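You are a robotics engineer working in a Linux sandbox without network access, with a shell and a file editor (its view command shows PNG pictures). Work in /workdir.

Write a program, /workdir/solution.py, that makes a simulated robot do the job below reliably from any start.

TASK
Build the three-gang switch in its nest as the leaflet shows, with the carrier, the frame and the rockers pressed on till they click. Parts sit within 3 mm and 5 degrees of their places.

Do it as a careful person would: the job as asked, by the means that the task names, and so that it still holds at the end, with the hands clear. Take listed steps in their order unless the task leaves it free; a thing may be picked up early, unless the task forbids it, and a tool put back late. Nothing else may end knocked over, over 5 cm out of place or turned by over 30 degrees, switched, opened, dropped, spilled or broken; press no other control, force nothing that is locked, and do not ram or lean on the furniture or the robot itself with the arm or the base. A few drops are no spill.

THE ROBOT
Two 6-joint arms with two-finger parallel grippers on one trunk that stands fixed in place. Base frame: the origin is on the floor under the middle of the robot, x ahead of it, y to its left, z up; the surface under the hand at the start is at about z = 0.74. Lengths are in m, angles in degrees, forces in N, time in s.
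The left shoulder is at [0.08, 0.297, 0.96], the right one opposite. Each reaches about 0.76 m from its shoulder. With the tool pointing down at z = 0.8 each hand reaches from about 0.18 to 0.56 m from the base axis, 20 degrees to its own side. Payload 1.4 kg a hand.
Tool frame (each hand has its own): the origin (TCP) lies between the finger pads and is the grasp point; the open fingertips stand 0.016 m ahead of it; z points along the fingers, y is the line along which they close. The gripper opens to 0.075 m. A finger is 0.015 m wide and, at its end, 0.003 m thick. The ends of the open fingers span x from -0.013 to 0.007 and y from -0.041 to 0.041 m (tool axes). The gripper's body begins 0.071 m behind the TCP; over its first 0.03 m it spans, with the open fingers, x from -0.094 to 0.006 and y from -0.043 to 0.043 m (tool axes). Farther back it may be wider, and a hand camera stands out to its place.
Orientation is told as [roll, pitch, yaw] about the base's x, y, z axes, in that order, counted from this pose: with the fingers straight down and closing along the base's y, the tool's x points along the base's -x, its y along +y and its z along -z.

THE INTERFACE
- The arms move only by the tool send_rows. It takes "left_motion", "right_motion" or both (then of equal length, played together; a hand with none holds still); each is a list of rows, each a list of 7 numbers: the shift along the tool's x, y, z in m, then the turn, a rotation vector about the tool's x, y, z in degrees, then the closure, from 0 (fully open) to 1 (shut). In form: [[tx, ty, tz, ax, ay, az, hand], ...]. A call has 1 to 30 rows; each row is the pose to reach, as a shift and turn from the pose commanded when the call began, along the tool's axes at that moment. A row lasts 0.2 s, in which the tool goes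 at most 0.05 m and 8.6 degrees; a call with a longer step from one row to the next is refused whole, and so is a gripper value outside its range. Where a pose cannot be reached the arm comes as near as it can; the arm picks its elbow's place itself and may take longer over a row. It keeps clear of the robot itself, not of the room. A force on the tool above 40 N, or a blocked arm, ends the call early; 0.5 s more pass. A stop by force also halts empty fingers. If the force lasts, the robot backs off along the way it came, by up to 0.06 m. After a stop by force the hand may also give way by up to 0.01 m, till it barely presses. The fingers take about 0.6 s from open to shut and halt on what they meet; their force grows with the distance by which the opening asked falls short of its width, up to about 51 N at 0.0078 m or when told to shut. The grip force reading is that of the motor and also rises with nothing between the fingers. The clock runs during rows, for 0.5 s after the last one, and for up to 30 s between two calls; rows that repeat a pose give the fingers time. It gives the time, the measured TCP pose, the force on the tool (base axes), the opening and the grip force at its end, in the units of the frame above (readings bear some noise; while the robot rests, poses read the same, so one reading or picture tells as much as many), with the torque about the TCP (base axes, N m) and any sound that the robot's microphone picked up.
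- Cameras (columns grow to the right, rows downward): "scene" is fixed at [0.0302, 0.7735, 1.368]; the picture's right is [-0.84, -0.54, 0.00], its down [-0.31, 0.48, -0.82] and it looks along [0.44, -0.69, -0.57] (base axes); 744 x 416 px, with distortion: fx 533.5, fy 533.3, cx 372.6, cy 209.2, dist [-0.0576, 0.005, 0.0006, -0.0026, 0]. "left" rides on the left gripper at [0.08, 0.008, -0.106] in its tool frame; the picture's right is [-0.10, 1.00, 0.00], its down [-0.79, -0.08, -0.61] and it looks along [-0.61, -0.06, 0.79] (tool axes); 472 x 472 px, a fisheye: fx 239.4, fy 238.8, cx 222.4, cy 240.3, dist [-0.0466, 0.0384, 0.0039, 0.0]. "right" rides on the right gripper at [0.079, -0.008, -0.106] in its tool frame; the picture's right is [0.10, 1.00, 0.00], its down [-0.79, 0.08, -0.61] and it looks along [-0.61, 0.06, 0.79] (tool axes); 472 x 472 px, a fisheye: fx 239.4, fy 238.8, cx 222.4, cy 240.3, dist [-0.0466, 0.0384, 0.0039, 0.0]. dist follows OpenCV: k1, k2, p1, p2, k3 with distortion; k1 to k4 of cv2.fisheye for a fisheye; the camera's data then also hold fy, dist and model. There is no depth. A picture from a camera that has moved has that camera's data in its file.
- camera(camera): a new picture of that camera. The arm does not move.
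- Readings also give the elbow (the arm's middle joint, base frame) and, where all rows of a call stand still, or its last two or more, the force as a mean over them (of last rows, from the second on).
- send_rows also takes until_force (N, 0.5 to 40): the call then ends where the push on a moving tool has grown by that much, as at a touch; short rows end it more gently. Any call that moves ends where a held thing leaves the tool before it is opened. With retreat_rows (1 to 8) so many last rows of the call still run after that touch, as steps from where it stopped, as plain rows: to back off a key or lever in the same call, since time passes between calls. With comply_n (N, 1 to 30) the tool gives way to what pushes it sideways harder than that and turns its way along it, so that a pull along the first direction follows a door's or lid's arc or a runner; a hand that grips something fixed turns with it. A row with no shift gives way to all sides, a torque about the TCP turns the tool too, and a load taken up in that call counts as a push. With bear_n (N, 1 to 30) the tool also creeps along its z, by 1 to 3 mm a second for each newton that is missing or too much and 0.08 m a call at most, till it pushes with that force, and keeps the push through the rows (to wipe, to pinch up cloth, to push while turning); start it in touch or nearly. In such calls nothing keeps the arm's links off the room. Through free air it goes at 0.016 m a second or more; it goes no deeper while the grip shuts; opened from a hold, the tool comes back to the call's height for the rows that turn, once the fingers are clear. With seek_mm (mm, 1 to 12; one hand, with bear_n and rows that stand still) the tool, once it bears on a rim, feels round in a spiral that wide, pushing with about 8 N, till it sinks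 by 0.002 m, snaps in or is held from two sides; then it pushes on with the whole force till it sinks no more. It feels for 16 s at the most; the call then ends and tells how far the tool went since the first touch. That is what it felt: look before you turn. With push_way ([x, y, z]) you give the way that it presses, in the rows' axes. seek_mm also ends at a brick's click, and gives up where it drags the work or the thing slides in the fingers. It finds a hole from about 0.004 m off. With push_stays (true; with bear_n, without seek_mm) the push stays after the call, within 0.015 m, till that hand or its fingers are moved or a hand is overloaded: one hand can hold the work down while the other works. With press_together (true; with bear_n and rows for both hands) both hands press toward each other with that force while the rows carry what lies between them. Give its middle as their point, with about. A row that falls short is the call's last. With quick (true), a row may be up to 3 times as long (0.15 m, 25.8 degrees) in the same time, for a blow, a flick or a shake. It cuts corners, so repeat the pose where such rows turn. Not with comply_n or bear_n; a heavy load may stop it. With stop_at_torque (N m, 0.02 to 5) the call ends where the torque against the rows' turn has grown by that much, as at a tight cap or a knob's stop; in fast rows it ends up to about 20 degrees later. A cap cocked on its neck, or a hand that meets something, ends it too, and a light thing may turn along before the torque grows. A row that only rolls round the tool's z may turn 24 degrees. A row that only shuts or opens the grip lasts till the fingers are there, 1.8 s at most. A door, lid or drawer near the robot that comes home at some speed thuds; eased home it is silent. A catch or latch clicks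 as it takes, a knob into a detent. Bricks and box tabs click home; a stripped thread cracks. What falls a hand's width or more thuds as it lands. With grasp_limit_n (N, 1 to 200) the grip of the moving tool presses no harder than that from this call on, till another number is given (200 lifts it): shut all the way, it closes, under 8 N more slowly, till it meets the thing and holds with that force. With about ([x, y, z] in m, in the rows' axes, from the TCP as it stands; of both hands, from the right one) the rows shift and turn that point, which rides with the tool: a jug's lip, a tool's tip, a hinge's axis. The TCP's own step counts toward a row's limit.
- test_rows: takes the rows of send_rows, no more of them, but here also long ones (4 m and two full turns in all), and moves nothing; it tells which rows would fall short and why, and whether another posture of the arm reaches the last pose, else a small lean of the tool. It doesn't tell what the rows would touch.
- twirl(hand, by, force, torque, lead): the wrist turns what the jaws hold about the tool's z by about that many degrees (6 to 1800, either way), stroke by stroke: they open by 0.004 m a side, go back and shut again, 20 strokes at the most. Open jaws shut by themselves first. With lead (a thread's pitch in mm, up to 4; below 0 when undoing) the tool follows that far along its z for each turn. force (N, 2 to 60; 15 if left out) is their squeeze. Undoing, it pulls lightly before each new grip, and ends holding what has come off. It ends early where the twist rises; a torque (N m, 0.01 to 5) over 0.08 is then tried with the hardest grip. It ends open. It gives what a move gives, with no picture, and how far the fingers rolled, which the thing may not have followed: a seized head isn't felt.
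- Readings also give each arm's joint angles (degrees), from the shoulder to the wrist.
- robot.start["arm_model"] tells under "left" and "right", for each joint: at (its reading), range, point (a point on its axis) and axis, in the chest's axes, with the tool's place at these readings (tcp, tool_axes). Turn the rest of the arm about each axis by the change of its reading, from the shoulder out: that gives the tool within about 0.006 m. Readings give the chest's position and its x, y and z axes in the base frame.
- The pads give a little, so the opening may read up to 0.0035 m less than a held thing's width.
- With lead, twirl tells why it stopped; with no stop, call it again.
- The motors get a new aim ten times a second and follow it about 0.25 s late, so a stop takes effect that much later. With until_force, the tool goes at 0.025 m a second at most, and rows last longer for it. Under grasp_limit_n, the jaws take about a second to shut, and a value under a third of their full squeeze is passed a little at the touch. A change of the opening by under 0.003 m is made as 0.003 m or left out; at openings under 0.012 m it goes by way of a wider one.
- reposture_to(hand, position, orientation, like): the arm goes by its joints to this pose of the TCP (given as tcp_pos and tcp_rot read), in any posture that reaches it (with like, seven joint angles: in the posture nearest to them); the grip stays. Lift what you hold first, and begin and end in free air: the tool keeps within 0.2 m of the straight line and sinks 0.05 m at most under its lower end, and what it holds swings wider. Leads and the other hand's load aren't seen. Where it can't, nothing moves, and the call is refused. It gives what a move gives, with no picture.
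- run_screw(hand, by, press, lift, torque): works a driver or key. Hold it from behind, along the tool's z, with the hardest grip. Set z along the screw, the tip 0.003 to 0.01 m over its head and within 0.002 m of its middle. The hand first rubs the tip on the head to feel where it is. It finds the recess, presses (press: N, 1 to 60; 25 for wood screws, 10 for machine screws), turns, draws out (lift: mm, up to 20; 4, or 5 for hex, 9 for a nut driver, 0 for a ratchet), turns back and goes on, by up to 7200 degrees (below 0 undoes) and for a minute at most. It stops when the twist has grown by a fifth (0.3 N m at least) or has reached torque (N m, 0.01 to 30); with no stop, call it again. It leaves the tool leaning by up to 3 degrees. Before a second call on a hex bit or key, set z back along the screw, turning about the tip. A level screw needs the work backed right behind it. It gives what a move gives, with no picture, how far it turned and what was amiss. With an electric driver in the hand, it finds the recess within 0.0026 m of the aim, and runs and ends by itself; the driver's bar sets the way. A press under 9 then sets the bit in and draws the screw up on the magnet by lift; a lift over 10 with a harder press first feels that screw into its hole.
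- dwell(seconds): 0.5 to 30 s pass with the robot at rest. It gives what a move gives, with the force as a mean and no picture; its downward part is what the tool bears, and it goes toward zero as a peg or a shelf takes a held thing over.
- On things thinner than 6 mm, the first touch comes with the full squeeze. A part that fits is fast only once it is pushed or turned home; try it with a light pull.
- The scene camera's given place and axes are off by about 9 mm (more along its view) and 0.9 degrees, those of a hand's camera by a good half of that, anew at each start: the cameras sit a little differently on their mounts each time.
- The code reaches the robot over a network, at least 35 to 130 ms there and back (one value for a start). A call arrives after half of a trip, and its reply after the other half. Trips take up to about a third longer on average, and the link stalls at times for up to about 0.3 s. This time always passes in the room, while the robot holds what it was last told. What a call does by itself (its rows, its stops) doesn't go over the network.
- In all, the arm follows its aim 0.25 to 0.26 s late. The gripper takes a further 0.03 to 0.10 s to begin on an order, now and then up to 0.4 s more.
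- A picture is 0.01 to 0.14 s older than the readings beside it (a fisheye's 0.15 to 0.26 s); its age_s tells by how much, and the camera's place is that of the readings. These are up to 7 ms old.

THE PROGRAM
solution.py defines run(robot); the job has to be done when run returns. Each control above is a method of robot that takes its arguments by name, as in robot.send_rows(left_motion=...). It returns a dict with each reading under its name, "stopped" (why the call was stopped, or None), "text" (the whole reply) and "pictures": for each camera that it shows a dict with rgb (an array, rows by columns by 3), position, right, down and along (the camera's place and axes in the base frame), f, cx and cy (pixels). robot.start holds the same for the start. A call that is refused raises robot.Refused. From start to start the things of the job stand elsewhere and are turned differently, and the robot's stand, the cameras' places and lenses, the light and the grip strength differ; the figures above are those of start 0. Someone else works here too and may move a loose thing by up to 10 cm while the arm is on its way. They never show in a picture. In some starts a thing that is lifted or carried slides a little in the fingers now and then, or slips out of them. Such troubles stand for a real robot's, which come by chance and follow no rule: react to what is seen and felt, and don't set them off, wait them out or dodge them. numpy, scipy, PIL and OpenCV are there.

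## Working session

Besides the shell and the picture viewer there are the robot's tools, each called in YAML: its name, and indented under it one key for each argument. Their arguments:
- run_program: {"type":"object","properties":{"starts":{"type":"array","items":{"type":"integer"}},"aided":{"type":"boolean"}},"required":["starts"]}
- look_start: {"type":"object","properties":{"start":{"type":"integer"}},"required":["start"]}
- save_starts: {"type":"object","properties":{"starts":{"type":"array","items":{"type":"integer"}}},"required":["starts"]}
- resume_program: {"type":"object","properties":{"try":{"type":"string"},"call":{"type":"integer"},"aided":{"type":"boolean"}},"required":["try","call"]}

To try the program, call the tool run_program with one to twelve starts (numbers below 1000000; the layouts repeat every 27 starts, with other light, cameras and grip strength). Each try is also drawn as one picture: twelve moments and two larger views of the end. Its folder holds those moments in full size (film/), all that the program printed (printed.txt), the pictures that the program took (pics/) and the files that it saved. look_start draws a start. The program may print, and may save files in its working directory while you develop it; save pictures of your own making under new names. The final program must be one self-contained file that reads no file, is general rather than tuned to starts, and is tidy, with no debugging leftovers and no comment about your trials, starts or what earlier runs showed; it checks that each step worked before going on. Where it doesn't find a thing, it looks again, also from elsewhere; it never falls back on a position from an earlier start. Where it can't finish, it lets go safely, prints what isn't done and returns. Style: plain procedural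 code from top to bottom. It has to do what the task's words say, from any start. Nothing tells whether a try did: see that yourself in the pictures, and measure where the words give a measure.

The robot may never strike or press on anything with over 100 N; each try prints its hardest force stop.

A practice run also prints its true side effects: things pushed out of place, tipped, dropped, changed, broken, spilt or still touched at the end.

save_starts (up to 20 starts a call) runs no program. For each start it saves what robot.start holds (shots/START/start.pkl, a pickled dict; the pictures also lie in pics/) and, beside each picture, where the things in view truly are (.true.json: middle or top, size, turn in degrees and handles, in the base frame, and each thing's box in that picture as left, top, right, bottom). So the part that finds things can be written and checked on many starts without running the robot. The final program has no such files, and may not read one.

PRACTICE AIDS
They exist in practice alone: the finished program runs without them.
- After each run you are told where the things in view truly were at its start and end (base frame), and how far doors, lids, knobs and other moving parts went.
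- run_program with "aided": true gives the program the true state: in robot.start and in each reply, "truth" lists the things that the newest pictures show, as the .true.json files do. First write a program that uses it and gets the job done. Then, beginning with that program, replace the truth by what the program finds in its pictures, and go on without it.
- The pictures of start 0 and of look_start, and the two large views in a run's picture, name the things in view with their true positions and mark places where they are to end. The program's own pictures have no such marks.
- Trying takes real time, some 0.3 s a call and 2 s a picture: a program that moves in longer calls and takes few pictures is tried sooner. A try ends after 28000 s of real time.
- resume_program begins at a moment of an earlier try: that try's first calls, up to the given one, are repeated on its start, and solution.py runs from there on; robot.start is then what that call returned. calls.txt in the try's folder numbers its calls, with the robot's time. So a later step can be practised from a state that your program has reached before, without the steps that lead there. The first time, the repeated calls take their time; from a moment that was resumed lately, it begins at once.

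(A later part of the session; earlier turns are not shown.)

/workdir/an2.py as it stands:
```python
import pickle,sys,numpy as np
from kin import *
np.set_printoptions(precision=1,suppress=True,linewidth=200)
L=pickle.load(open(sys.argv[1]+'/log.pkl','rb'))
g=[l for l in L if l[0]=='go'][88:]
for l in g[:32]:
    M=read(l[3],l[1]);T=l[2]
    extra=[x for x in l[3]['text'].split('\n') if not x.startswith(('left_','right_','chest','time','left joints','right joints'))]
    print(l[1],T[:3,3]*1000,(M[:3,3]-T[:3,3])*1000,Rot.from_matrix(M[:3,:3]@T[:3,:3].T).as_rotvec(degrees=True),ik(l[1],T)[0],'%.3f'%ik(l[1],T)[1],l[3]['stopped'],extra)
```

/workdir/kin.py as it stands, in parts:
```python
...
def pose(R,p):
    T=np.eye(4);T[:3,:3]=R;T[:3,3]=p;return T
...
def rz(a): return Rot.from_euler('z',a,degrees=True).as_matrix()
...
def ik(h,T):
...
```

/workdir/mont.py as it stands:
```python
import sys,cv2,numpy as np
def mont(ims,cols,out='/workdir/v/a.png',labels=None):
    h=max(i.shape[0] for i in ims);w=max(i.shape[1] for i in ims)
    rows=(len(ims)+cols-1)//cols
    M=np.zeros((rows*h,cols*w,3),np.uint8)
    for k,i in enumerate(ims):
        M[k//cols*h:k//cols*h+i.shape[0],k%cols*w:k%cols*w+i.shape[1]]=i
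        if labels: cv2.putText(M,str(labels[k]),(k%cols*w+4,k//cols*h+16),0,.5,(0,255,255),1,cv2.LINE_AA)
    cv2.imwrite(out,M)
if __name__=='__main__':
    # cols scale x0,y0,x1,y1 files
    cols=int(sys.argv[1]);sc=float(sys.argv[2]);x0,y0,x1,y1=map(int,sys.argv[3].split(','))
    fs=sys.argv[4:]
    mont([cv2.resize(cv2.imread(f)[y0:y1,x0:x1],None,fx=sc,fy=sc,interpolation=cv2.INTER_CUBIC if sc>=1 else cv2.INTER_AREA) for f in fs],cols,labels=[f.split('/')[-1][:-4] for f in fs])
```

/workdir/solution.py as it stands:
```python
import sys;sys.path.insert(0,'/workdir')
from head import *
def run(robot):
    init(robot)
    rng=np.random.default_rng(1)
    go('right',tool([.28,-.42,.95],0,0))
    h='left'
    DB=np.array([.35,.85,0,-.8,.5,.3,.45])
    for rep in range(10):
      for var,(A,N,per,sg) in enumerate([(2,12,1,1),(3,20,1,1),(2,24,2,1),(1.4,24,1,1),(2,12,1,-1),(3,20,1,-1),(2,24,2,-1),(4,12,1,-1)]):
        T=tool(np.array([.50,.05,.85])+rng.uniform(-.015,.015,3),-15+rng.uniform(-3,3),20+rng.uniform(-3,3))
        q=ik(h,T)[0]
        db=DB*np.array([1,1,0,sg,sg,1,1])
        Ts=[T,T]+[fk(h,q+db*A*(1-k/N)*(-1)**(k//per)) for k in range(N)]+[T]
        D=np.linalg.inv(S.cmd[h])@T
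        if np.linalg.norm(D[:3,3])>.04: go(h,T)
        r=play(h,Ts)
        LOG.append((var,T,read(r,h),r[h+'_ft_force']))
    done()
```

run_program:
  starts: [27,3]

```text
start 27: the program crashed; ended at 28 s after 8 calls; force stops 0; side effects: none; picture: runs/006_start27/film.png
truly, at the start (base frame, m): common bar middle [0.653, 0.076, 0.749], turned 15.0 degrees; neon lamp block middle [0.644, 0.028, 0.749], turned 40.0 degrees; screw terminal middle [0.6, 0.144, 0.749], turned -125.0 degrees; seesaw contact middle [0.326, 0.359, 0.749], turned -108.0 degrees; plunger toggle middle [0.542, -0.225, 0.753], turned -173.0 degrees; screw terminal middle [0.53, 0.501, 0.749], turned -2.0 degrees; seesaw contact middle [0.453, 0.32, 0.749], turned 1.0 degrees; plunger toggle middle [0.378, -0.369, 0.753], turned 17.0 degrees; screw terminal middle [0.635, 0.348, 0.749], turned -46.0 degrees; seesaw contact middle [0.545, 0.161, 0.749], turned 6.0 degrees; plunger toggle middle [0.685, -0.1, 0.753], turned 121.0 degrees; toggle carrier middle [0.367, 0.029, 0.749], turned -115.0 degrees; gold frame middle [0.41, -0.134, 0.744], turned 74.0 degrees; white rocker middle [0.36, -0.086, 0.746], turned 22.0 degrees; frame rest middle [0.508, -0.32, 0.747], turned -90.0 degrees; switch housing middle [0.518, 0.03, 0.757], turned -90.0 degrees
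truly, at the end (base frame, m): common bar middle [0.653, 0.076, 0.749], turned 15.0 degrees; neon lamp block middle [0.644, 0.028, 0.749], turned 40.0 degrees; screw terminal middle [0.6, 0.144, 0.749], turned -125.0 degrees; seesaw contact middle [0.326, 0.359, 0.749], turned -108.0 degrees; plunger toggle middle [0.542, -0.225, 0.753], turned -173.0 degrees; screw terminal middle [0.53, 0.501, 0.749], turned -2.0 degrees; seesaw contact middle [0.453, 0.32, 0.749], turned 1.0 degrees; plunger toggle middle [0.378, -0.369, 0.753], turned 17.0 degrees; screw terminal middle [0.635, 0.348, 0.749], turned -46.0 degrees; seesaw contact middle [0.545, 0.161, 0.749], turned 6.0 degrees; toggle carrier middle [0.367, 0.029, 0.749], turned -115.0 degrees; gold frame middle [0.41, -0.134, 0.744], turned 74.0 degrees; white rocker middle [0.677, -0.05, 0.746], turned -100.0 degrees; white rocker middle [0.612, -0.038, 0.746], turned -159.0 degrees; white rocker middle [0.36, -0.086, 0.746], turned 22.0 degrees; switch housing middle [0.518, 0.03, 0.757], turned -90.0 degrees
Traceback (most recent call last):
  File "solution.py", line 17, in run
    r=play(h,Ts)
  File "/workdir/head.py", line 80, in play
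    r=S.robot.send_rows(**{h+'_motion':rows},**kw)
Refused: row 4 steps farther than a row can; nothing moved

start 3: the program crashed; ended at 29 s after 8 calls; force stops 0; side effects: none; picture: runs/006_start3/film.png
truly, at the start (base frame, m): common bar middle [0.637, 0.178, 0.749], turned 55.0 degrees; neon lamp block middle [0.401, 0.364, 0.749], turned -104.0 degrees; screw terminal middle [0.701, 0.189, 0.749], turned -71.0 degrees; seesaw contact middle [0.28, 0.157, 0.749], turned -72.0 degrees; plunger toggle middle [0.402, 0.053, 0.753], turned -6.0 degrees; screw terminal middle [0.588, 0.18, 0.749], turned -103.0 degrees; seesaw contact middle [0.29, 0.272, 0.749], turned 16.0 degrees; plunger toggle middle [0.398, 0.174, 0.753], turned -80.0 degrees; screw terminal middle [0.646, 0.113, 0.749], turned -33.0 degrees; seesaw contact middle [0.507, 0.266, 0.749], turned 78.0 degrees; plunger toggle middle [0.552, -0.019, 0.753], turned -6.0 degrees; toggle carrier middle [0.674, 0.531, 0.749], turned -62.0 degrees; gold frame middle [0.545, -0.348, 0.751], turned 162.0 degrees; white rocker middle [0.697, -0.122, 0.746], turned 105.0 degrees; white rocker middle [0.335, -0.108, 0.746], turned -124.0 degrees; white rocker middle [0.511, -0.364, 0.746], turned -160.0 degrees
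truly, at the end (base frame, m): common bar middle [0.637, 0.178, 0.749], turned 55.0 degrees; neon lamp block middle [0.401, 0.364, 0.749], turned -104.0 degrees; screw terminal middle [0.701, 0.189, 0.749], turned -71.0 degrees; seesaw contact middle [0.28, 0.157, 0.749], turned -72.0 degrees; plunger toggle middle [0.402, 0.053, 0.753], turned -6.0 degrees; screw terminal middle [0.588, 0.18, 0.749], turned -103.0 degrees; seesaw contact middle [0.29, 0.272, 0.749], turned 16.0 degrees; plunger toggle middle [0.398, 0.174, 0.753], turned -80.0 degrees; screw terminal middle [0.646, 0.113, 0.749], turned -33.0 degrees; seesaw contact middle [0.507, 0.266, 0.749], turned 78.0 degrees; plunger toggle middle [0.552, -0.019, 0.753], turned -6.0 degrees; toggle carrier middle [0.674, 0.531, 0.749], turned -62.0 degrees; gold frame middle [0.545, -0.348, 0.751], turned 162.0 degrees; white rocker middle [0.697, -0.122, 0.746], turned 105.0 degrees; white rocker middle [0.335, -0.108, 0.746], turned -124.0 degrees; white rocker middle [0.511, -0.364, 0.746], turned -160.0 degrees
Traceback (most recent call last):
  File "solution.py", line 17, in run
    r=play(h,Ts)
  File "/workdir/head.py", line 80, in play
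    r=S.robot.send_rows(**{h+'_motion':rows},**kw)
Refused: row 4 steps farther than a row can; nothing moved
```

```bash
cd /workdir; sed -i 's/\[(2,12,1,1),(3,20,1,1),(2,24,2,1),(1.4,24,1,1),(2,12,1,-1),(3,20,1,-1),(2,24,2,-1),(4,12,1,-1)\]/[(2,12,1,1),(3,20,1,1),(2,24,2,1),(1.4,24,1,1),(1.8,12,1,-1),(1.8,24,1,-1),(1.5,24,2,-1),(1.2,24,1,-1)]/' solution.py
cat > an3.py <<'E'
import pickle,sys,numpy as np
from kin import *
np.set_printoptions(precision=2,suppress=True,linewidth=200)
idx=[0,1,3,4,5,6]
for d in sys.argv[1:]:
  L=[l for l in pickle.load(open(d+'/log.pkl','rb')) if l[0]!='go']
  for v in sorted(set(l[0] for l in L)):
    E=np.array([(l[2][:3,3]-l[1][:3,3])*1000 for l in L if l[0]==v]);Q=np.array([(ik('left',l[2])[0]-ik('left',l[1])[0])[idx] for l in L if l[0]==v]);F=np.array([l[3] for l in L if l[0]==v])
    print(v,'mean',E.mean(0),'sd',E.std(0),'q',Q.mean(0),Q.std(0),'F',F.mean(0),F.std(0))
E
```

```text
(no output)
```

run_program:
  starts: [27]
  aided: true

```text
start 27: the program ran to its end; ended at 429 s after 82 calls; force stops 0; side effects: none; picture: runs/007_start27/film.png
truly, at the start (base frame, m): common bar middle [0.653, 0.076, 0.749], turned 15.0 degrees; neon lamp block middle [0.644, 0.028, 0.749], turned 40.0 degrees; screw terminal middle [0.6, 0.144, 0.749], turned -125.0 degrees; seesaw contact middle [0.326, 0.359, 0.749], turned -108.0 degrees; plunger toggle middle [0.542, -0.225, 0.753], turned -173.0 degrees; screw terminal middle [0.53, 0.501, 0.749], turned -2.0 degrees; seesaw contact middle [0.453, 0.32, 0.749], turned 1.0 degrees; plunger toggle middle [0.378, -0.369, 0.753], turned 17.0 degrees; screw terminal middle [0.635, 0.348, 0.749], turned -46.0 degrees; seesaw contact middle [0.545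, 0.161, 0.749], turned 6.0 degrees; plunger toggle middle [0.685, -0.1, 0.753], turned 121.0 degrees; toggle carrier middle [0.367, 0.029, 0.749], turned -115.0 degrees; gold frame middle [0.41, -0.134, 0.744], turned 74.0 degrees; white rocker middle [0.36, -0.086, 0.746], turned 22.0 degrees; frame rest middle [0.508, -0.32, 0.747], turned -90.0 degrees; switch housing middle [0.518, 0.03, 0.757], turned -90.0 degrees
truly, at the end (base frame, m): common bar middle [0.653, 0.076, 0.749], turned 15.0 degrees; neon lamp block middle [0.644, 0.028, 0.749], turned 40.0 degrees; screw terminal middle [0.6, 0.144, 0.749], turned -125.0 degrees; seesaw contact middle [0.326, 0.359, 0.749], turned -108.0 degrees; plunger toggle middle [0.542, -0.225, 0.753], turned -173.0 degrees; screw terminal middle [0.53, 0.501, 0.749], turned -2.0 degrees; seesaw contact middle [0.453, 0.32, 0.749], turned 1.0 degrees; plunger toggle middle [0.378, -0.369, 0.753], turned 17.0 degrees; screw terminal middle [0.635, 0.348, 0.749], turned -46.0 degrees; seesaw contact middle [0.545, 0.161, 0.749], turned 6.0 degrees; toggle carrier middle [0.367, 0.029, 0.749], turned -115.0 degrees; gold frame middle [0.41, -0.134, 0.744], turned 74.0 degrees; white rocker middle [0.677, -0.05, 0.746], turned -100.0 degrees; white rocker middle [0.612, -0.038, 0.746], turned -159.0 degrees; white rocker middle [0.36, -0.086, 0.746], turned 22.0 degrees; switch housing middle [0.518, 0.03, 0.757], turned -90.0 degrees
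```

```bash
cd /workdir; python3 an3.py runs/007*
```

```text
0 mean [-0.66 -0.22 -0.76] sd [0.53 0.68 1.53] q [ 0.02  0.11 -0.06  0.13 -0.11  0.06] [0.07 0.2  0.28 0.16 0.06 0.05] F [ 0.04 -0.18  0.01] [2.36 1.87 0.51]
1 mean [-0.82  0.42 -1.23] sd [0.77 0.48 1.38] q [-0.03  0.03  0.19 -0.02 -0.14 -0.05] [0.06 0.17 0.32 0.25 0.1  0.15] F [ 0.14 -0.06 -0.25] [2.01 1.11 0.53]
2 mean [-0.75  0.46 -1.45] sd [0.99 0.54 1.65] q [-0.03  0.06  0.2  -0.06 -0.09 -0.07] [0.05 0.15 0.29 0.17 0.12 0.09] F [-0.34  0.31  0.04] [0.95 0.92 0.55]
3 mean [-0.45 -0.13  0.35] sd [0.46 0.28 1.  ] q [-0.01 -0.03 -0.04  0.13 -0.15 -0.04] [0.04 0.11 0.24 0.24 0.03 0.08] F [-1.05  0.43  0.04] [1.15 0.88 0.65]
4 mean [-0.52  0.41 -0.2 ] sd [0.63 1.03 1.57] q [-0.02 -0.02  0.05  0.1  -0.04  0.  ] [0.1  0.12 0.37 0.25 0.08 0.09] F [-0.12 -0.34 -0.2 ] [1.43 1.   0.68]
5 mean [-0.69  0.21  0.16] sd [0.82 0.62 1.61] q [ 0.01 -0.07  0.08  0.09 -0.04 -0.04] [0.05 0.16 0.41 0.22 0.08 0.15] F [-1.11  1.06 -0.35] [1.18 0.84 0.47]
6 mean [-0.69  0.39 -0.6 ] sd [0.53 0.35 1.03] q [-0.01  0.08 -0.05  0.19 -0.04 -0.03] [0.04 0.12 0.26 0.23 0.09 0.1 ] F [-0.96  0.49 -0.33] [1.14 0.87 0.48]
7 mean [-0.86  0.44 -1.35] sd [0.58 0.45 1.24] q [-0.01  0.06  0.17  0.01 -0.08 -0.08] [0.04 0.15 0.28 0.24 0.05 0.13] F [ 0.56 -0.29 -0.1 ] [1.79 1.18 0.55]
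```

```bash
cd /workdir; cat > cam.py <<'E'
import numpy as np,cv2,pickle
from kin import *
def cam_pose(pic):
    R=np.column_stack([pic['right'],pic['down'],pic['along']]);U,_,V=np.linalg.svd(R)
    return pose(U@V,pic['position'])
def project(pic,P):
    k=pic['dist'];r=np.hypot(P[...,0],P[...,1])+1e-12;t=np.arctan2(r,P[...,2]);t2=t*t
    s=t*(1+t2*(k[0]+t2*(k[1]+t2*(k[2]+t2*k[3]))))/r
    return np.stack([pic['cx']+pic['f']*s*P[...,0],pic['cy']+pic['fy']*s*P[...,1]],-1)
def rays(pic,uv):
    k=pic['dist'];x=(uv[...,0]-pic['cx'])/pic['f'];y=(uv[...,1]-pic['cy'])/pic['fy'];d=np.hypot(x,y)+1e-12;t=d.copy()
    for _ in range(12):
        t2=t*t;t=t-(t*(1+t2*(k[0]+t2*(k[1]+t2*(k[2]+t2*k[3]))))-d)/(1+t2*(3*k[0]+t2*(5*k[1]+t2*(7*k[2]+9*t2*k[3]))))
    return np.stack([np.sin(t)*x/d,np.sin(t)*y/d,np.cos(t)],-1)
def xf(T,P): return P@T[:3,:3].T+T[:3,3]
inv=np.linalg.inv
def ortho(pic,Tco,z,ext,res):
    xs=np.arange(-ext[0],ext[0],res);ys=np.arange(ext[1],-ext[1],-res);X,Y=np.meshgrid(xs,ys)
    uv=project(pic,xf(Tco,np.dstack([X,Y,X*0+z]))).astype(np.float32)
    return cv2.remap(pic['rgb'][...,::-1],uv[...,0],uv[...,1],cv2.INTER_CUBIC)
def load_pics(d):
    L=pickle.load(open(d+'/log.pkl','rb'));out=[];last={}
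    for l in L:
        if l[0]=='go': last=l[3]
        if l[0]=='pic': 
            p=dict(l[3]['pictures'][l[1]]);p['hand']=l[1];p['tag']=l[2];p['read']=last;out.append(p)
    return out
E
python3 an2.py runs/005_start27 | grep -c reach
python3 - <<'E'
from cam import *
from mont import *
P=load_pics('runs/005_start27')
N=pose(rz(-90),[.518,.03,.764])
ims=[ortho(p,inv(cam_pose(p))@N,0,(.1,.07),.0005) for p in P[::2]]
mont(ims,5,labels=list(range(0,48,2)))
E
```

```text
0
```

View /workdir/v/a.png

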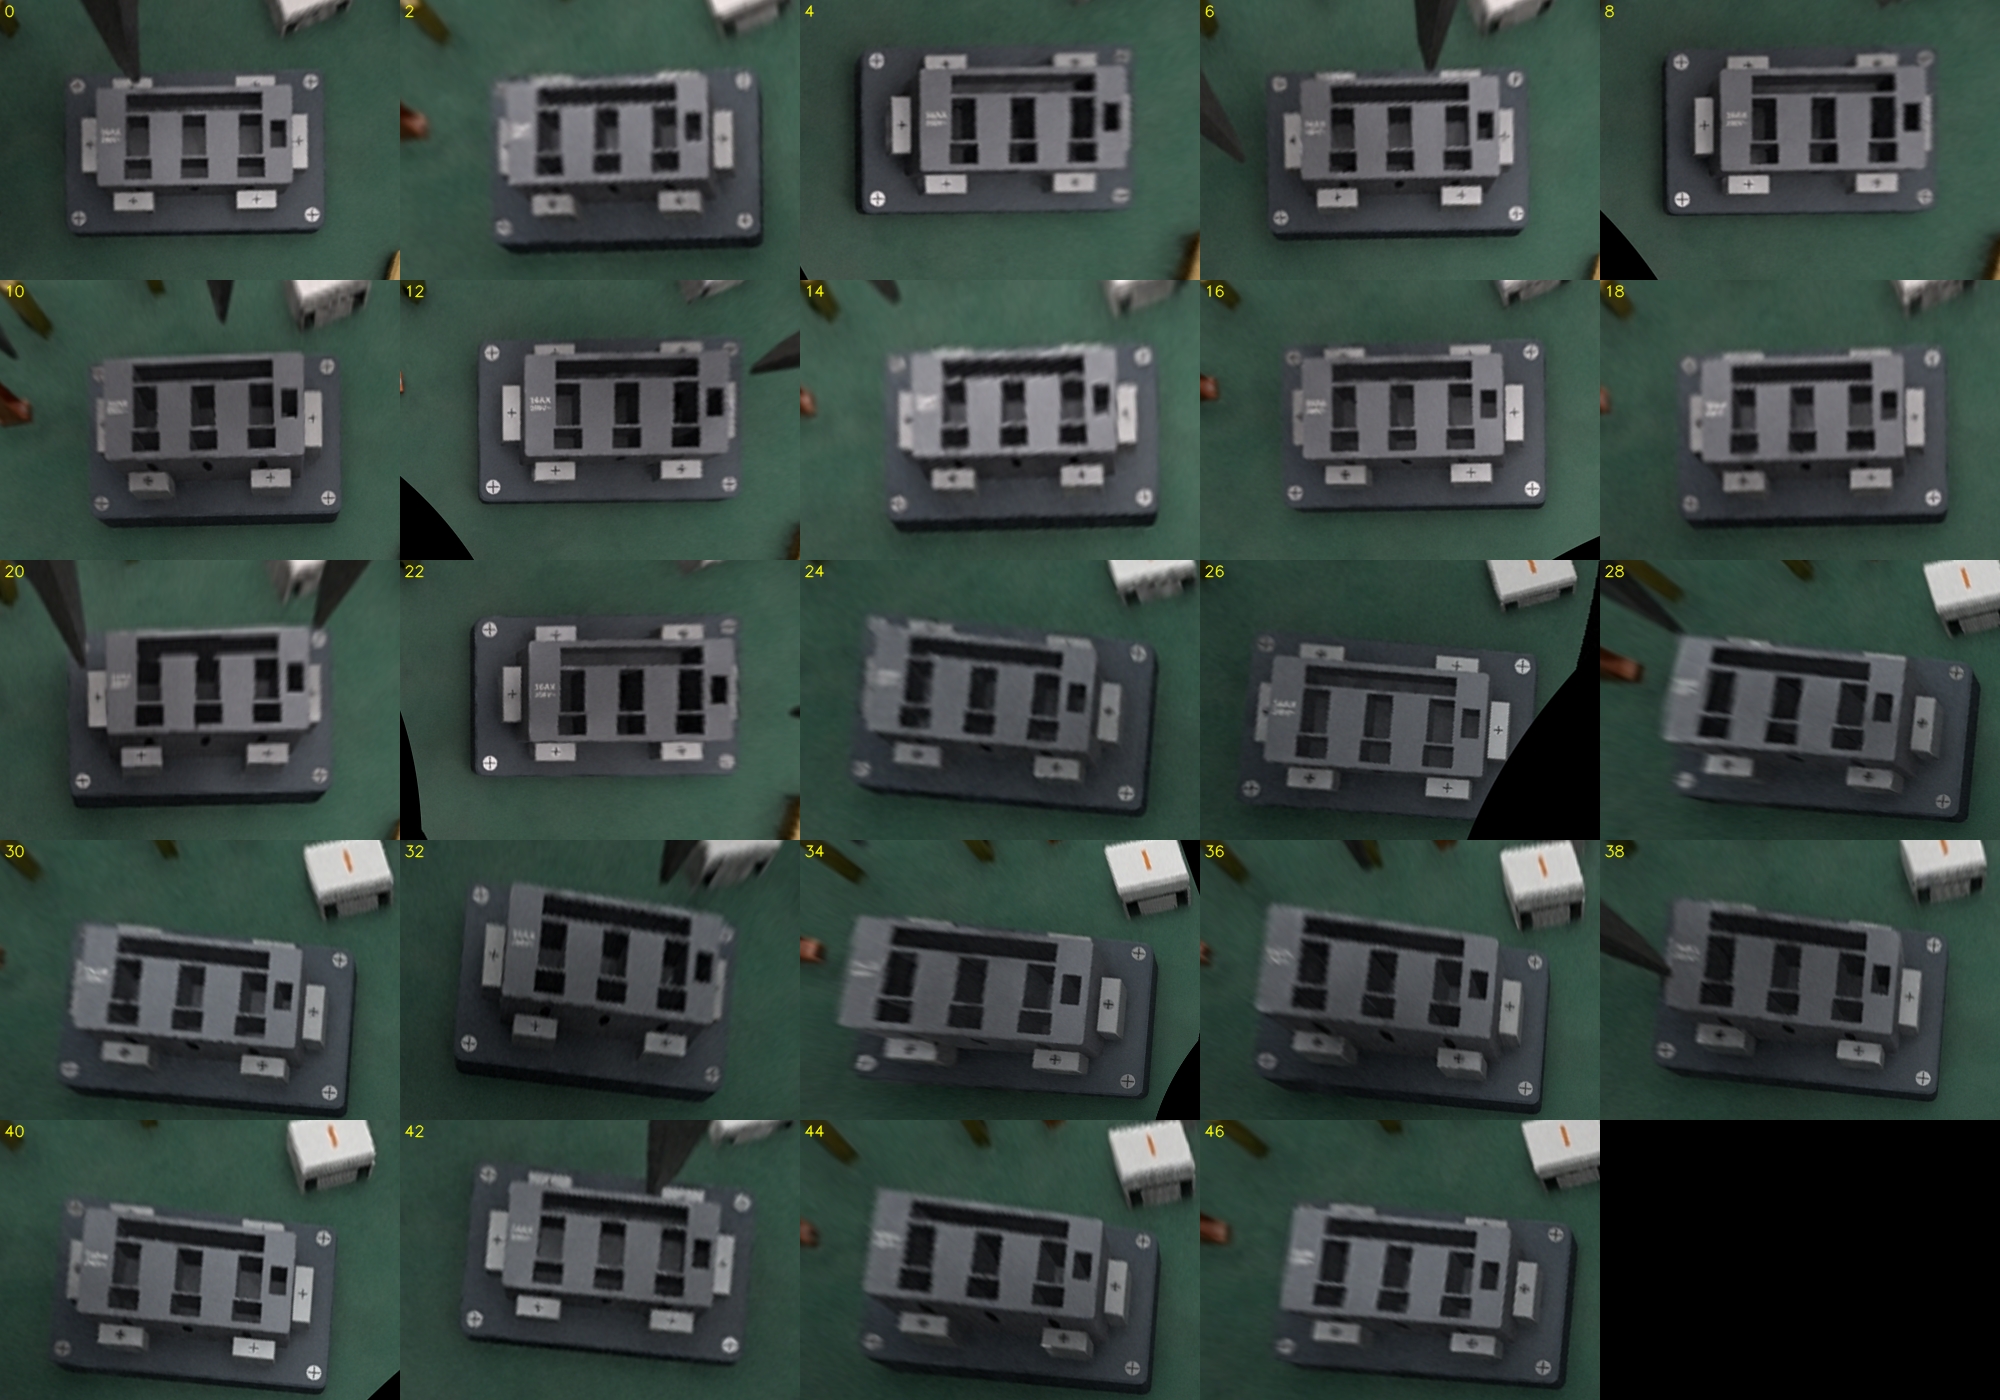

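```bash
cd /workdir; python3 - <<'E'
from cam import *
from mont import *
from scipy.optimize import least_squares
P=load_pics('runs/005_start27')
N=pose(rz(-90),[.518,.03,.764])
ims=[]
for k,off,c in [(16,(1200,280),[(1306,358),(1502,355),(1504,456),(1303,459)]),(22,(400,560),[(529,641),(731,640),(733,740),(527,740)])]:
    p=P[k];T=inv(cam_pose(p))@N
    c=np.array(c,float)-off;X=np.column_stack([c[:,0]*.0005-.1,.07-c[:,1]*.0005,np.zeros(4)])
    uv=project(p,xf(T,X));O=np.array([[-52,26,0],[52,26,0],[52,-26,0],[-52,-26,0]])*.001
    f=lambda v:T@pose(Rot.from_rotvec(v[:3]).as_matrix(),v[3:])
    s=least_squares(lambda v:(project(p,xf(f(v),O))-uv).ravel(),np.zeros(6),x_scale=.01);print(s.fun,s.x)
    im=ortho(p,f(s.x),0,(.08,.05),.0001)
    for x in range(-80,80,10): cv2.line(im,(800+x*10,0),(800+x*10,25),(0,255,255));cv2.putText(im,str(x),(803+x*10,35),0,.4,(0,255,255))
    ims.append(im)
mont(ims[:1],1)
E
```

```text
[ 1.04598943  0.07975356 -0.72997373 -0.42413767  0.35450237  0.30744382
 -0.68235138  0.03004608] [-0.00928717 -0.02141191  0.00059977 -0.00050355  0.00996708 -0.00502553]
[ 0.12938018 -0.52670762 -0.03909561  0.43767454 -0.16093709 -0.436794
  0.06322369  0.51920527] [ 0.00179891 -0.02591626 -0.00386891  0.01978482  0.00615865 -0.00554176]
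```

View /workdir/v/a.png

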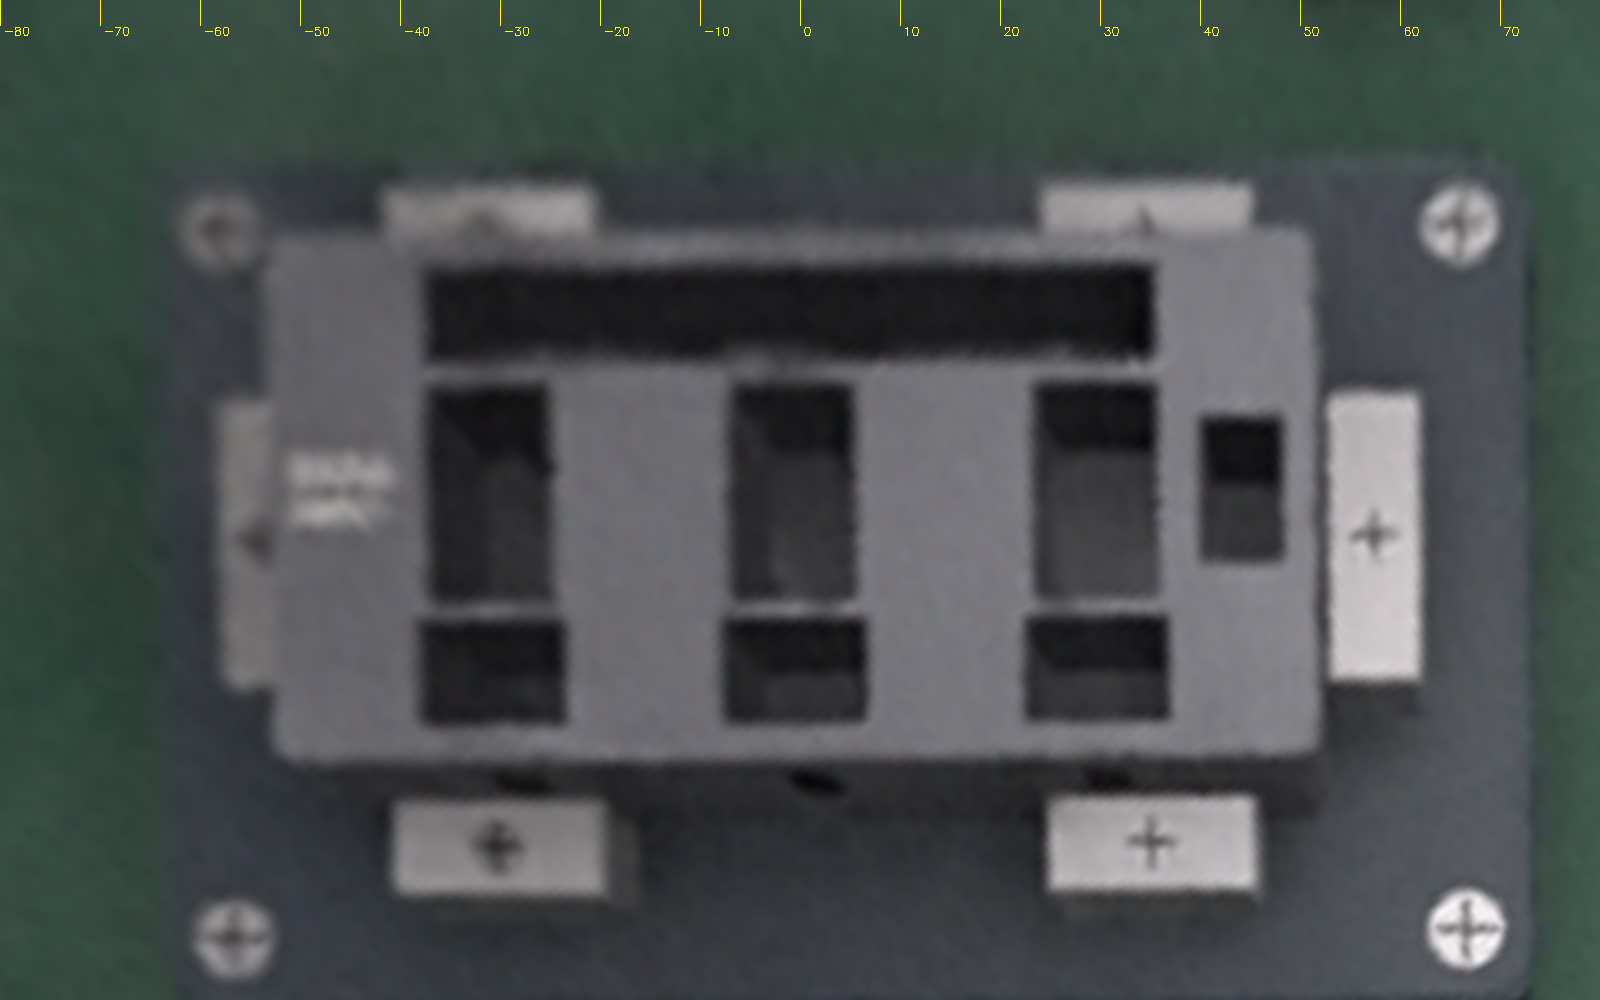

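```bash
cd /workdir; cat > edge.py <<'E'
from cam import *
from scipy.ndimage import map_coordinates
MM=.001
def twist(v): return pose(Rot.from_rotvec(v[:3]).as_matrix(),v[3:6])
def rect(cx,cy,z,w,d,sign):
    c=[(cx-w/2,cy-d/2,z),(cx+w/2,cy-d/2,z),(cx+w/2,cy+d/2,z),(cx-w/2,cy+d/2,z)]
    return [(c[i],c[(i+1)%4],sign) for i in range(4)]
def ring(cx,cy,z,r,sign,n=10):
    r=r/np.cos(np.pi/n);c=[(cx+r*np.cos(a),cy+r*np.sin(a),z) for a in np.arange(n)*2*np.pi/n]
    return [(c[i],c[(i+1)%n],sign) for i in range(n)]
def sample(segs,counts=None,step=2.):
    P=[];D=[];S=[];cs=[]
    for k,(a,b,s) in enumerate(segs):
        a=np.array(a,float);b=np.array(b,float);L=np.linalg.norm(b-a)
        n=counts[k] if counts else max(1,int(round((L-2)/step)));cs.append(n)
        t=.5+((np.arange(n)+.5)/n-.5)*max(L-2,0)/L
        P.append(a+t[:,None]*(b-a));D.append(np.tile((b-a)/L,(n,1)));S+= [s]*n
    return np.vstack(P)*MM,np.vstack(D),np.array(S),cs
def hidden(P,eye,boxes,margin=0.):
    """boxes: centre,size (mm)"""
    B=np.array(boxes,float)*MM;lo=B[:,:3]-B[:,3:]/2+1e-5;hi=B[:,:3]+B[:,3:]/2-1e-5
    d=eye-P;d=np.where(np.abs(d)<1e-9,1e-9,d)
    t0=(lo[None]-P[:,None])/d[:,None];t1=(hi[None]-P[:,None])/d[:,None]
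    a=np.minimum(t0,t1).max(2);b=np.maximum(t0,t1).min(2)
    return ((np.maximum(a,0)<np.minimum(b,1))).any(1)
def grads(pic):
    if 'g' not in pic:
        im=cv2.GaussianBlur(pic['rgb'].astype(np.float32),(0,0),.6)
        lum=im.mean(2);ch=np.dstack([lum,2*(im[...,0]-im[...,1]),1.5*(im[...,2]-im[...,1])])
        pic['g']=np.dstack([cv2.Scharr(ch,-1,1,0)/32,cv2.Scharr(ch,-1,0,1)/32])
    return pic['g']
def profile(pic,uv,n,offs,sign):
    g=grads(pic);q=(uv[:,None]+offs[None,:,None]*n[:,None]).astype(np.float32)
    gx=cv2.remap(np.ascontiguousarray(g[...,:3]),q[...,0],q[...,1],cv2.INTER_CUBIC);gy=cv2.remap(np.ascontiguousarray(g[...,3:]),q[...,0],q[...,1],cv2.INTER_CUBIC)
    d=gx*n[:,None,:1]+gy*n[:,None,1:]
    return np.where(sign[:,None]==0,np.linalg.norm(d,axis=2),np.maximum(0,d[...,0]*sign[:,None]))
def normals(pic,T,P,D):
    uv=project(pic,xf(T,P));t=project(pic,xf(T,P+D*1e-4))-uv;l=np.linalg.norm(t,axis=1,keepdims=True)
    t/=l;return uv,np.column_stack([t[:,1],-t[:,0]])
def measure(pic,T,P,D,S,sig):
    uv,n=normals(pic,T,P,D)
    offs=np.arange(-np.ceil(2.5*sig+1),np.ceil(2.5*sig+1)+.1,.5)
    r=profile(pic,uv,n,offs,S)
    pk=(r[:,1:-1]>=r[:,:-2])&(r[:,1:-1]>r[:,2:])
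    sc=np.where(pk,np.sqrt(r[:,1:-1])*np.exp(-.5*(offs[1:-1]/sig/1.5)**2),0);k=sc.argmax(1)+1;i=np.arange(len(P))
    a,b,c=r[i,k-1],r[i,k],r[i,k+1]
    o=offs[k]+.25*(a-c)/np.minimum(a-2*b+c,-1e-6)
    w=np.where(sc.max(1)>0,b*b/(b*b+16),0)*np.exp(-.5*(o/sig)**2)
    return uv+n*np.where(w>0,o,0)[:,None],n,w,b
def fit(pic,T,P,D,S,boxes,sigs=(4,3,2,1.5,1,1,.7,.7),mask=None):
    for sig in sigs:
        eye=inv(T)[:3,3];uv=project(pic,xf(T,P))
        ok=~hidden(P,eye,boxes)&(np.hypot(uv[:,0]-pic['cx'],uv[:,1]-pic['cy'])<245)&(uv>4).all(1)&(uv<467).all(1)
        if mask is not None:
            u=np.clip(uv.round().astype(int),0,471);ok&=~mask[u[:,1],u[:,0]]
        m,n,w,b=measure(pic,T,P[ok],D[ok],S[ok],sig)
        f=lambda v:((project(pic,xf(T@twist(v),P[ok]))-m)*n).sum(1)
        r0=f(np.zeros(6));J=np.column_stack([(f(e)-r0)/1e-6 for e in np.eye(6)*1e-6])
        H=J.T@(J*w[:,None])+np.diag([100]*3+[1e4]*3)
        v=-np.linalg.solve(H,J.T@(w*r0));T=T@twist(v)
    return T,dict(ok=ok,m=m,n=n,w=w,r=r0,H=H,score=w.mean())
def coarse(pic,T,P,D,S,boxes,shift=40,yaws=np.arange(-8,9,2),scales=(.94,1,1.06)):
    g=cv2.GaussianBlur(grads(pic)[...,[0,3]],(0,0),1.2);g=g/(np.linalg.norm(g,axis=2,keepdims=True)+4);g=np.pad(g,((300,300),(300,300),(0,0)))
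    ok=~hidden(P,inv(T)[:3,3],boxes)&(S!=0);P,D,S=P[ok][::2],D[ok][::2],S[ok][::2];best=(-1,)
    for y in yaws:
      for s in scales:
        T1=T@pose(rz(y),0);T1[:3,3]*=s
        uv,n=normals(pic,T1,P,D);acc=np.zeros((2*shift+1,2*shift+1),np.float32)
        for (u,v),k in zip(np.clip(uv.round().astype(int)+300,shift,1071-shift),(n*S[:,None]).astype(np.float32)):
            acc+=g[v-shift:v+shift+1,u-shift:u+shift+1]@k
        j,i=np.unravel_index(acc.argmax(),acc.shape)
        if acc[j,i]>best[0]: best=(acc[j,i],T1,np.array([i-shift,j-shift]))
    sc,T1,d=best;c=project(pic,T1[:3,3]);a,b=rays(pic,c),rays(pic,c+d)
    return pose(Rot.align_vectors([b],[a])[0].as_matrix(),0)@T1
def draw(pic,T,P,info=None,sc=3,im=None,crop=True):
    if im is None: im=cv2.resize(pic['rgb'][...,::-1],None,fx=sc,fy=sc,interpolation=cv2.INTER_CUBIC)
    uv=project(pic,xf(T,P if info is None else P[info['ok']]))
    for k,u in enumerate(uv):
        c=(0,255,0) if info is None or info['w'][k]>.3 else (0,0,255)
        cv2.circle(im,tuple(int(x) for x in((u+.5)*sc-.5)*16),12,c,-1,cv2.LINE_AA,4)
    return im
E
cat > nestba.py <<'E'
from edge import *
from mont import *
from scipy.optimize import least_squares
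import sys
names='barw bard bary cw cd cy pitch tw td ty lw ld lx ly bx by bw bd bz ex ew ed sx sy sz sr pw pd'.split()
x0=np.array([72.8,9.8,18.5,12.6,21.8,.5,30,14.6,10.6,-17,8.6,14.8,45,.5,34,31.3,22,10,-8,57.3,10,30,66,40,-13.5,4.2,146,94.])
def model(x):
    v=dict(zip(names,x));g=type('g',(),v)
    s=rect(0,0,0,104,52,1)+rect(0,g.bary,0,g.barw,g.bard,-1)+rect(g.lx,g.ly,0,g.lw,g.ld,-1)
    for k in(-1,0,1): s+=rect(k*g.pitch,g.cy,0,g.cw,g.cd,-1)+rect(k*g.pitch,g.ty,0,g.tw,g.td,-1)
    boxes=[(0,0,-7,104,52,14)]
    for a in(-1,1):
        s+=rect(a*g.ex,0,g.bz,g.ew,g.ed,1)
        for b in(-1,1): s+=rect(a*g.bx,b*g.by,g.bz,g.bw,g.bd,1)+ring(a*g.sx,b*g.sy,g.sz,g.sr,1)
    s+=rect(0,0,-14,g.pw,g.pd,0)
    return s,boxes
if __name__=='__main__':
    s,boxes=model(x0);P,D,S,cs=sample(s)
    pics=load_pics('runs/005_start27');N=pose(rz(-90),[.518,.03,.764])
    Ts=[coarse(p,inv(cam_pose(p))@N,P,D,S,boxes) for p in pics]
    x=x0.copy()
    for it in range(3):
        P,D,S,_=sample(model(x)[0],cs);infos=[]
        for k,p in enumerate(pics):
            Ts[k],i=fit(p,Ts[k],P,D,S,boxes);infos.append(i)
        print(np.round([i['score'] for i in infos],2))
        # schur
        dP=[(sample(model(x+e)[0],cs)[0]-P)/1e-3 for e in np.eye(len(x))*1e-3]
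        A=np.eye(len(x))*1e-3;bb=np.zeros(len(x))
        for p,T,i in zip(pics,Ts,infos):
            if i['score']<.5: continue
            ok=i['ok'];f=lambda T,Q:((project(p,xf(T,Q[ok]))-i['m'])*i['n']).sum(1)
            r=f(T,P);Jx=np.column_stack([(f(T,P+d*1e-3)-r)/1e-3 for d in dP]);Jp=np.column_stack([(f(T@twist(e),P)-r)/1e-6 for e in np.eye(6)*1e-6])
            w=np.sqrt(i['w'])[:,None];Jx*=w;Jp*=w;r*=w[:,0];Q,_=np.linalg.qr(Jp);Jx-=Q@(Q.T@Jx);A+=Jx.T@Jx;bb+=Jx.T@r
        x-=np.linalg.solve(A,bb);print(dict(zip(names,x.round(2).tolist())))
    pickle.dump((x,Ts,[i['score'] for i in infos]),open('nest27.pkl','wb'))
    mont([draw(pics[k],Ts[k],P,infos[k],2) for k in(0,12,26,34)],2)
E
time python3 nestba.py
```

```text
[0.58 0.58 0.68 0.72 0.67 0.69 0.62 0.7  0.65 0.68 0.65 0.62 0.64 0.68
 0.7  0.67 0.62 0.66 0.65 0.63 0.68 0.66 0.59 0.72 0.65 0.67 0.68 0.65
 0.67 0.63 0.66 0.73 0.66 0.67 0.63 0.59 0.69 0.75 0.67 0.69 0.63 0.61
 0.61 0.67 0.72 0.63 0.69 0.64]
{'barw': 72.16, 'bard': 9.19, 'bary': 18.11, 'cw': 12.4, 'cd': 20.78, 'cy': 0.43, 'pitch': 29.91, 'tw': 14.34, 'td': 10.18, 'ty': -17.37, 'lw': 8.4, 'ld': 14.5, 'lx': 44.39, 'ly': 0.31, 'bx': 33.87, 'by': 31.33, 'bw': 21.76, 'bd': 9.79, 'bz': -7.15, 'ex': 57.4, 'ew': 9.53, 'ed': 29.67, 'sx': 66.43, 'sy': 38.62, 'sz': -13.44, 'sr': 4.05, 'pw': 146.96, 'pd': 92.56}
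[0.76 0.71 0.78 0.81 0.75 0.79 0.77 0.81 0.75 0.78 0.81 0.77 0.74 0.8
 0.8  0.8  0.78 0.78 0.77 0.78 0.78 0.78 0.69 0.82 0.75 0.75 0.78 0.76
 0.76 0.78 0.76 0.86 0.8  0.75 0.72 0.75 0.79 0.86 0.75 0.79 0.77 0.75
 0.76 0.77 0.81 0.75 0.78 0.73]
{'barw': 72.14, 'bard': 9.08, 'bary': 17.95, 'cw': 12.4, 'cd': 20.57, 'cy': 0.38, 'pitch': 29.93, 'tw': 14.35, 'td': 10.09, 'ty': -17.37, 'lw': 8.38, 'ld': 14.4, 'lx': 44.37, 'ly': 0.23, 'bx': 33.92, 'by': 31.43, 'bw': 21.7, 'bd': 9.72, 'bz': -6.79, 'ex': 57.45, 'ew': 9.4, 'ed': 29.58, 'sx': 66.68, 'sy': 37.94, 'sz': -13.39, 'sr': 4.09, 'pw': 148.01, 'pd': 91.77}
[0.82 0.75 0.82 0.84 0.8  0.85 0.82 0.83 0.8  0.85 0.84 0.83 0.82 0.87
 0.82 0.83 0.84 0.8  0.8  0.82 0.81 0.85 0.74 0.85 0.78 0.78 0.82 0.8
 0.79 0.82 0.81 0.85 0.82 0.78 0.73 0.81 0.83 0.85 0.79 0.82 0.82 0.79
 0.81 0.8  0.85 0.78 0.82 0.76]
{'barw': 72.19, 'bard': 9.07, 'bary': 17.93, 'cw': 12.41, 'cd': 20.54, 'cy': 0.38, 'pitch': 29.96, 'tw': 14.36, 'td': 10.08, 'ty': -17.35, 'lw': 8.38, 'ld': 14.38, 'lx': 44.4, 'ly': 0.23, 'bx': 33.95, 'by': 31.44, 'bw': 21.7, 'bd': 9.7, 'bz': -6.69, 'ex': 57.48, 'ew': 9.39, 'ed': 29.54, 'sx': 66.75, 'sy': 37.83, 'sz': -13.36, 'sr': 4.1, 'pw': 148.58, 'pd': 91.63}
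real	0m9.837s
user	0m9.678s
sys	0m0.340s
```

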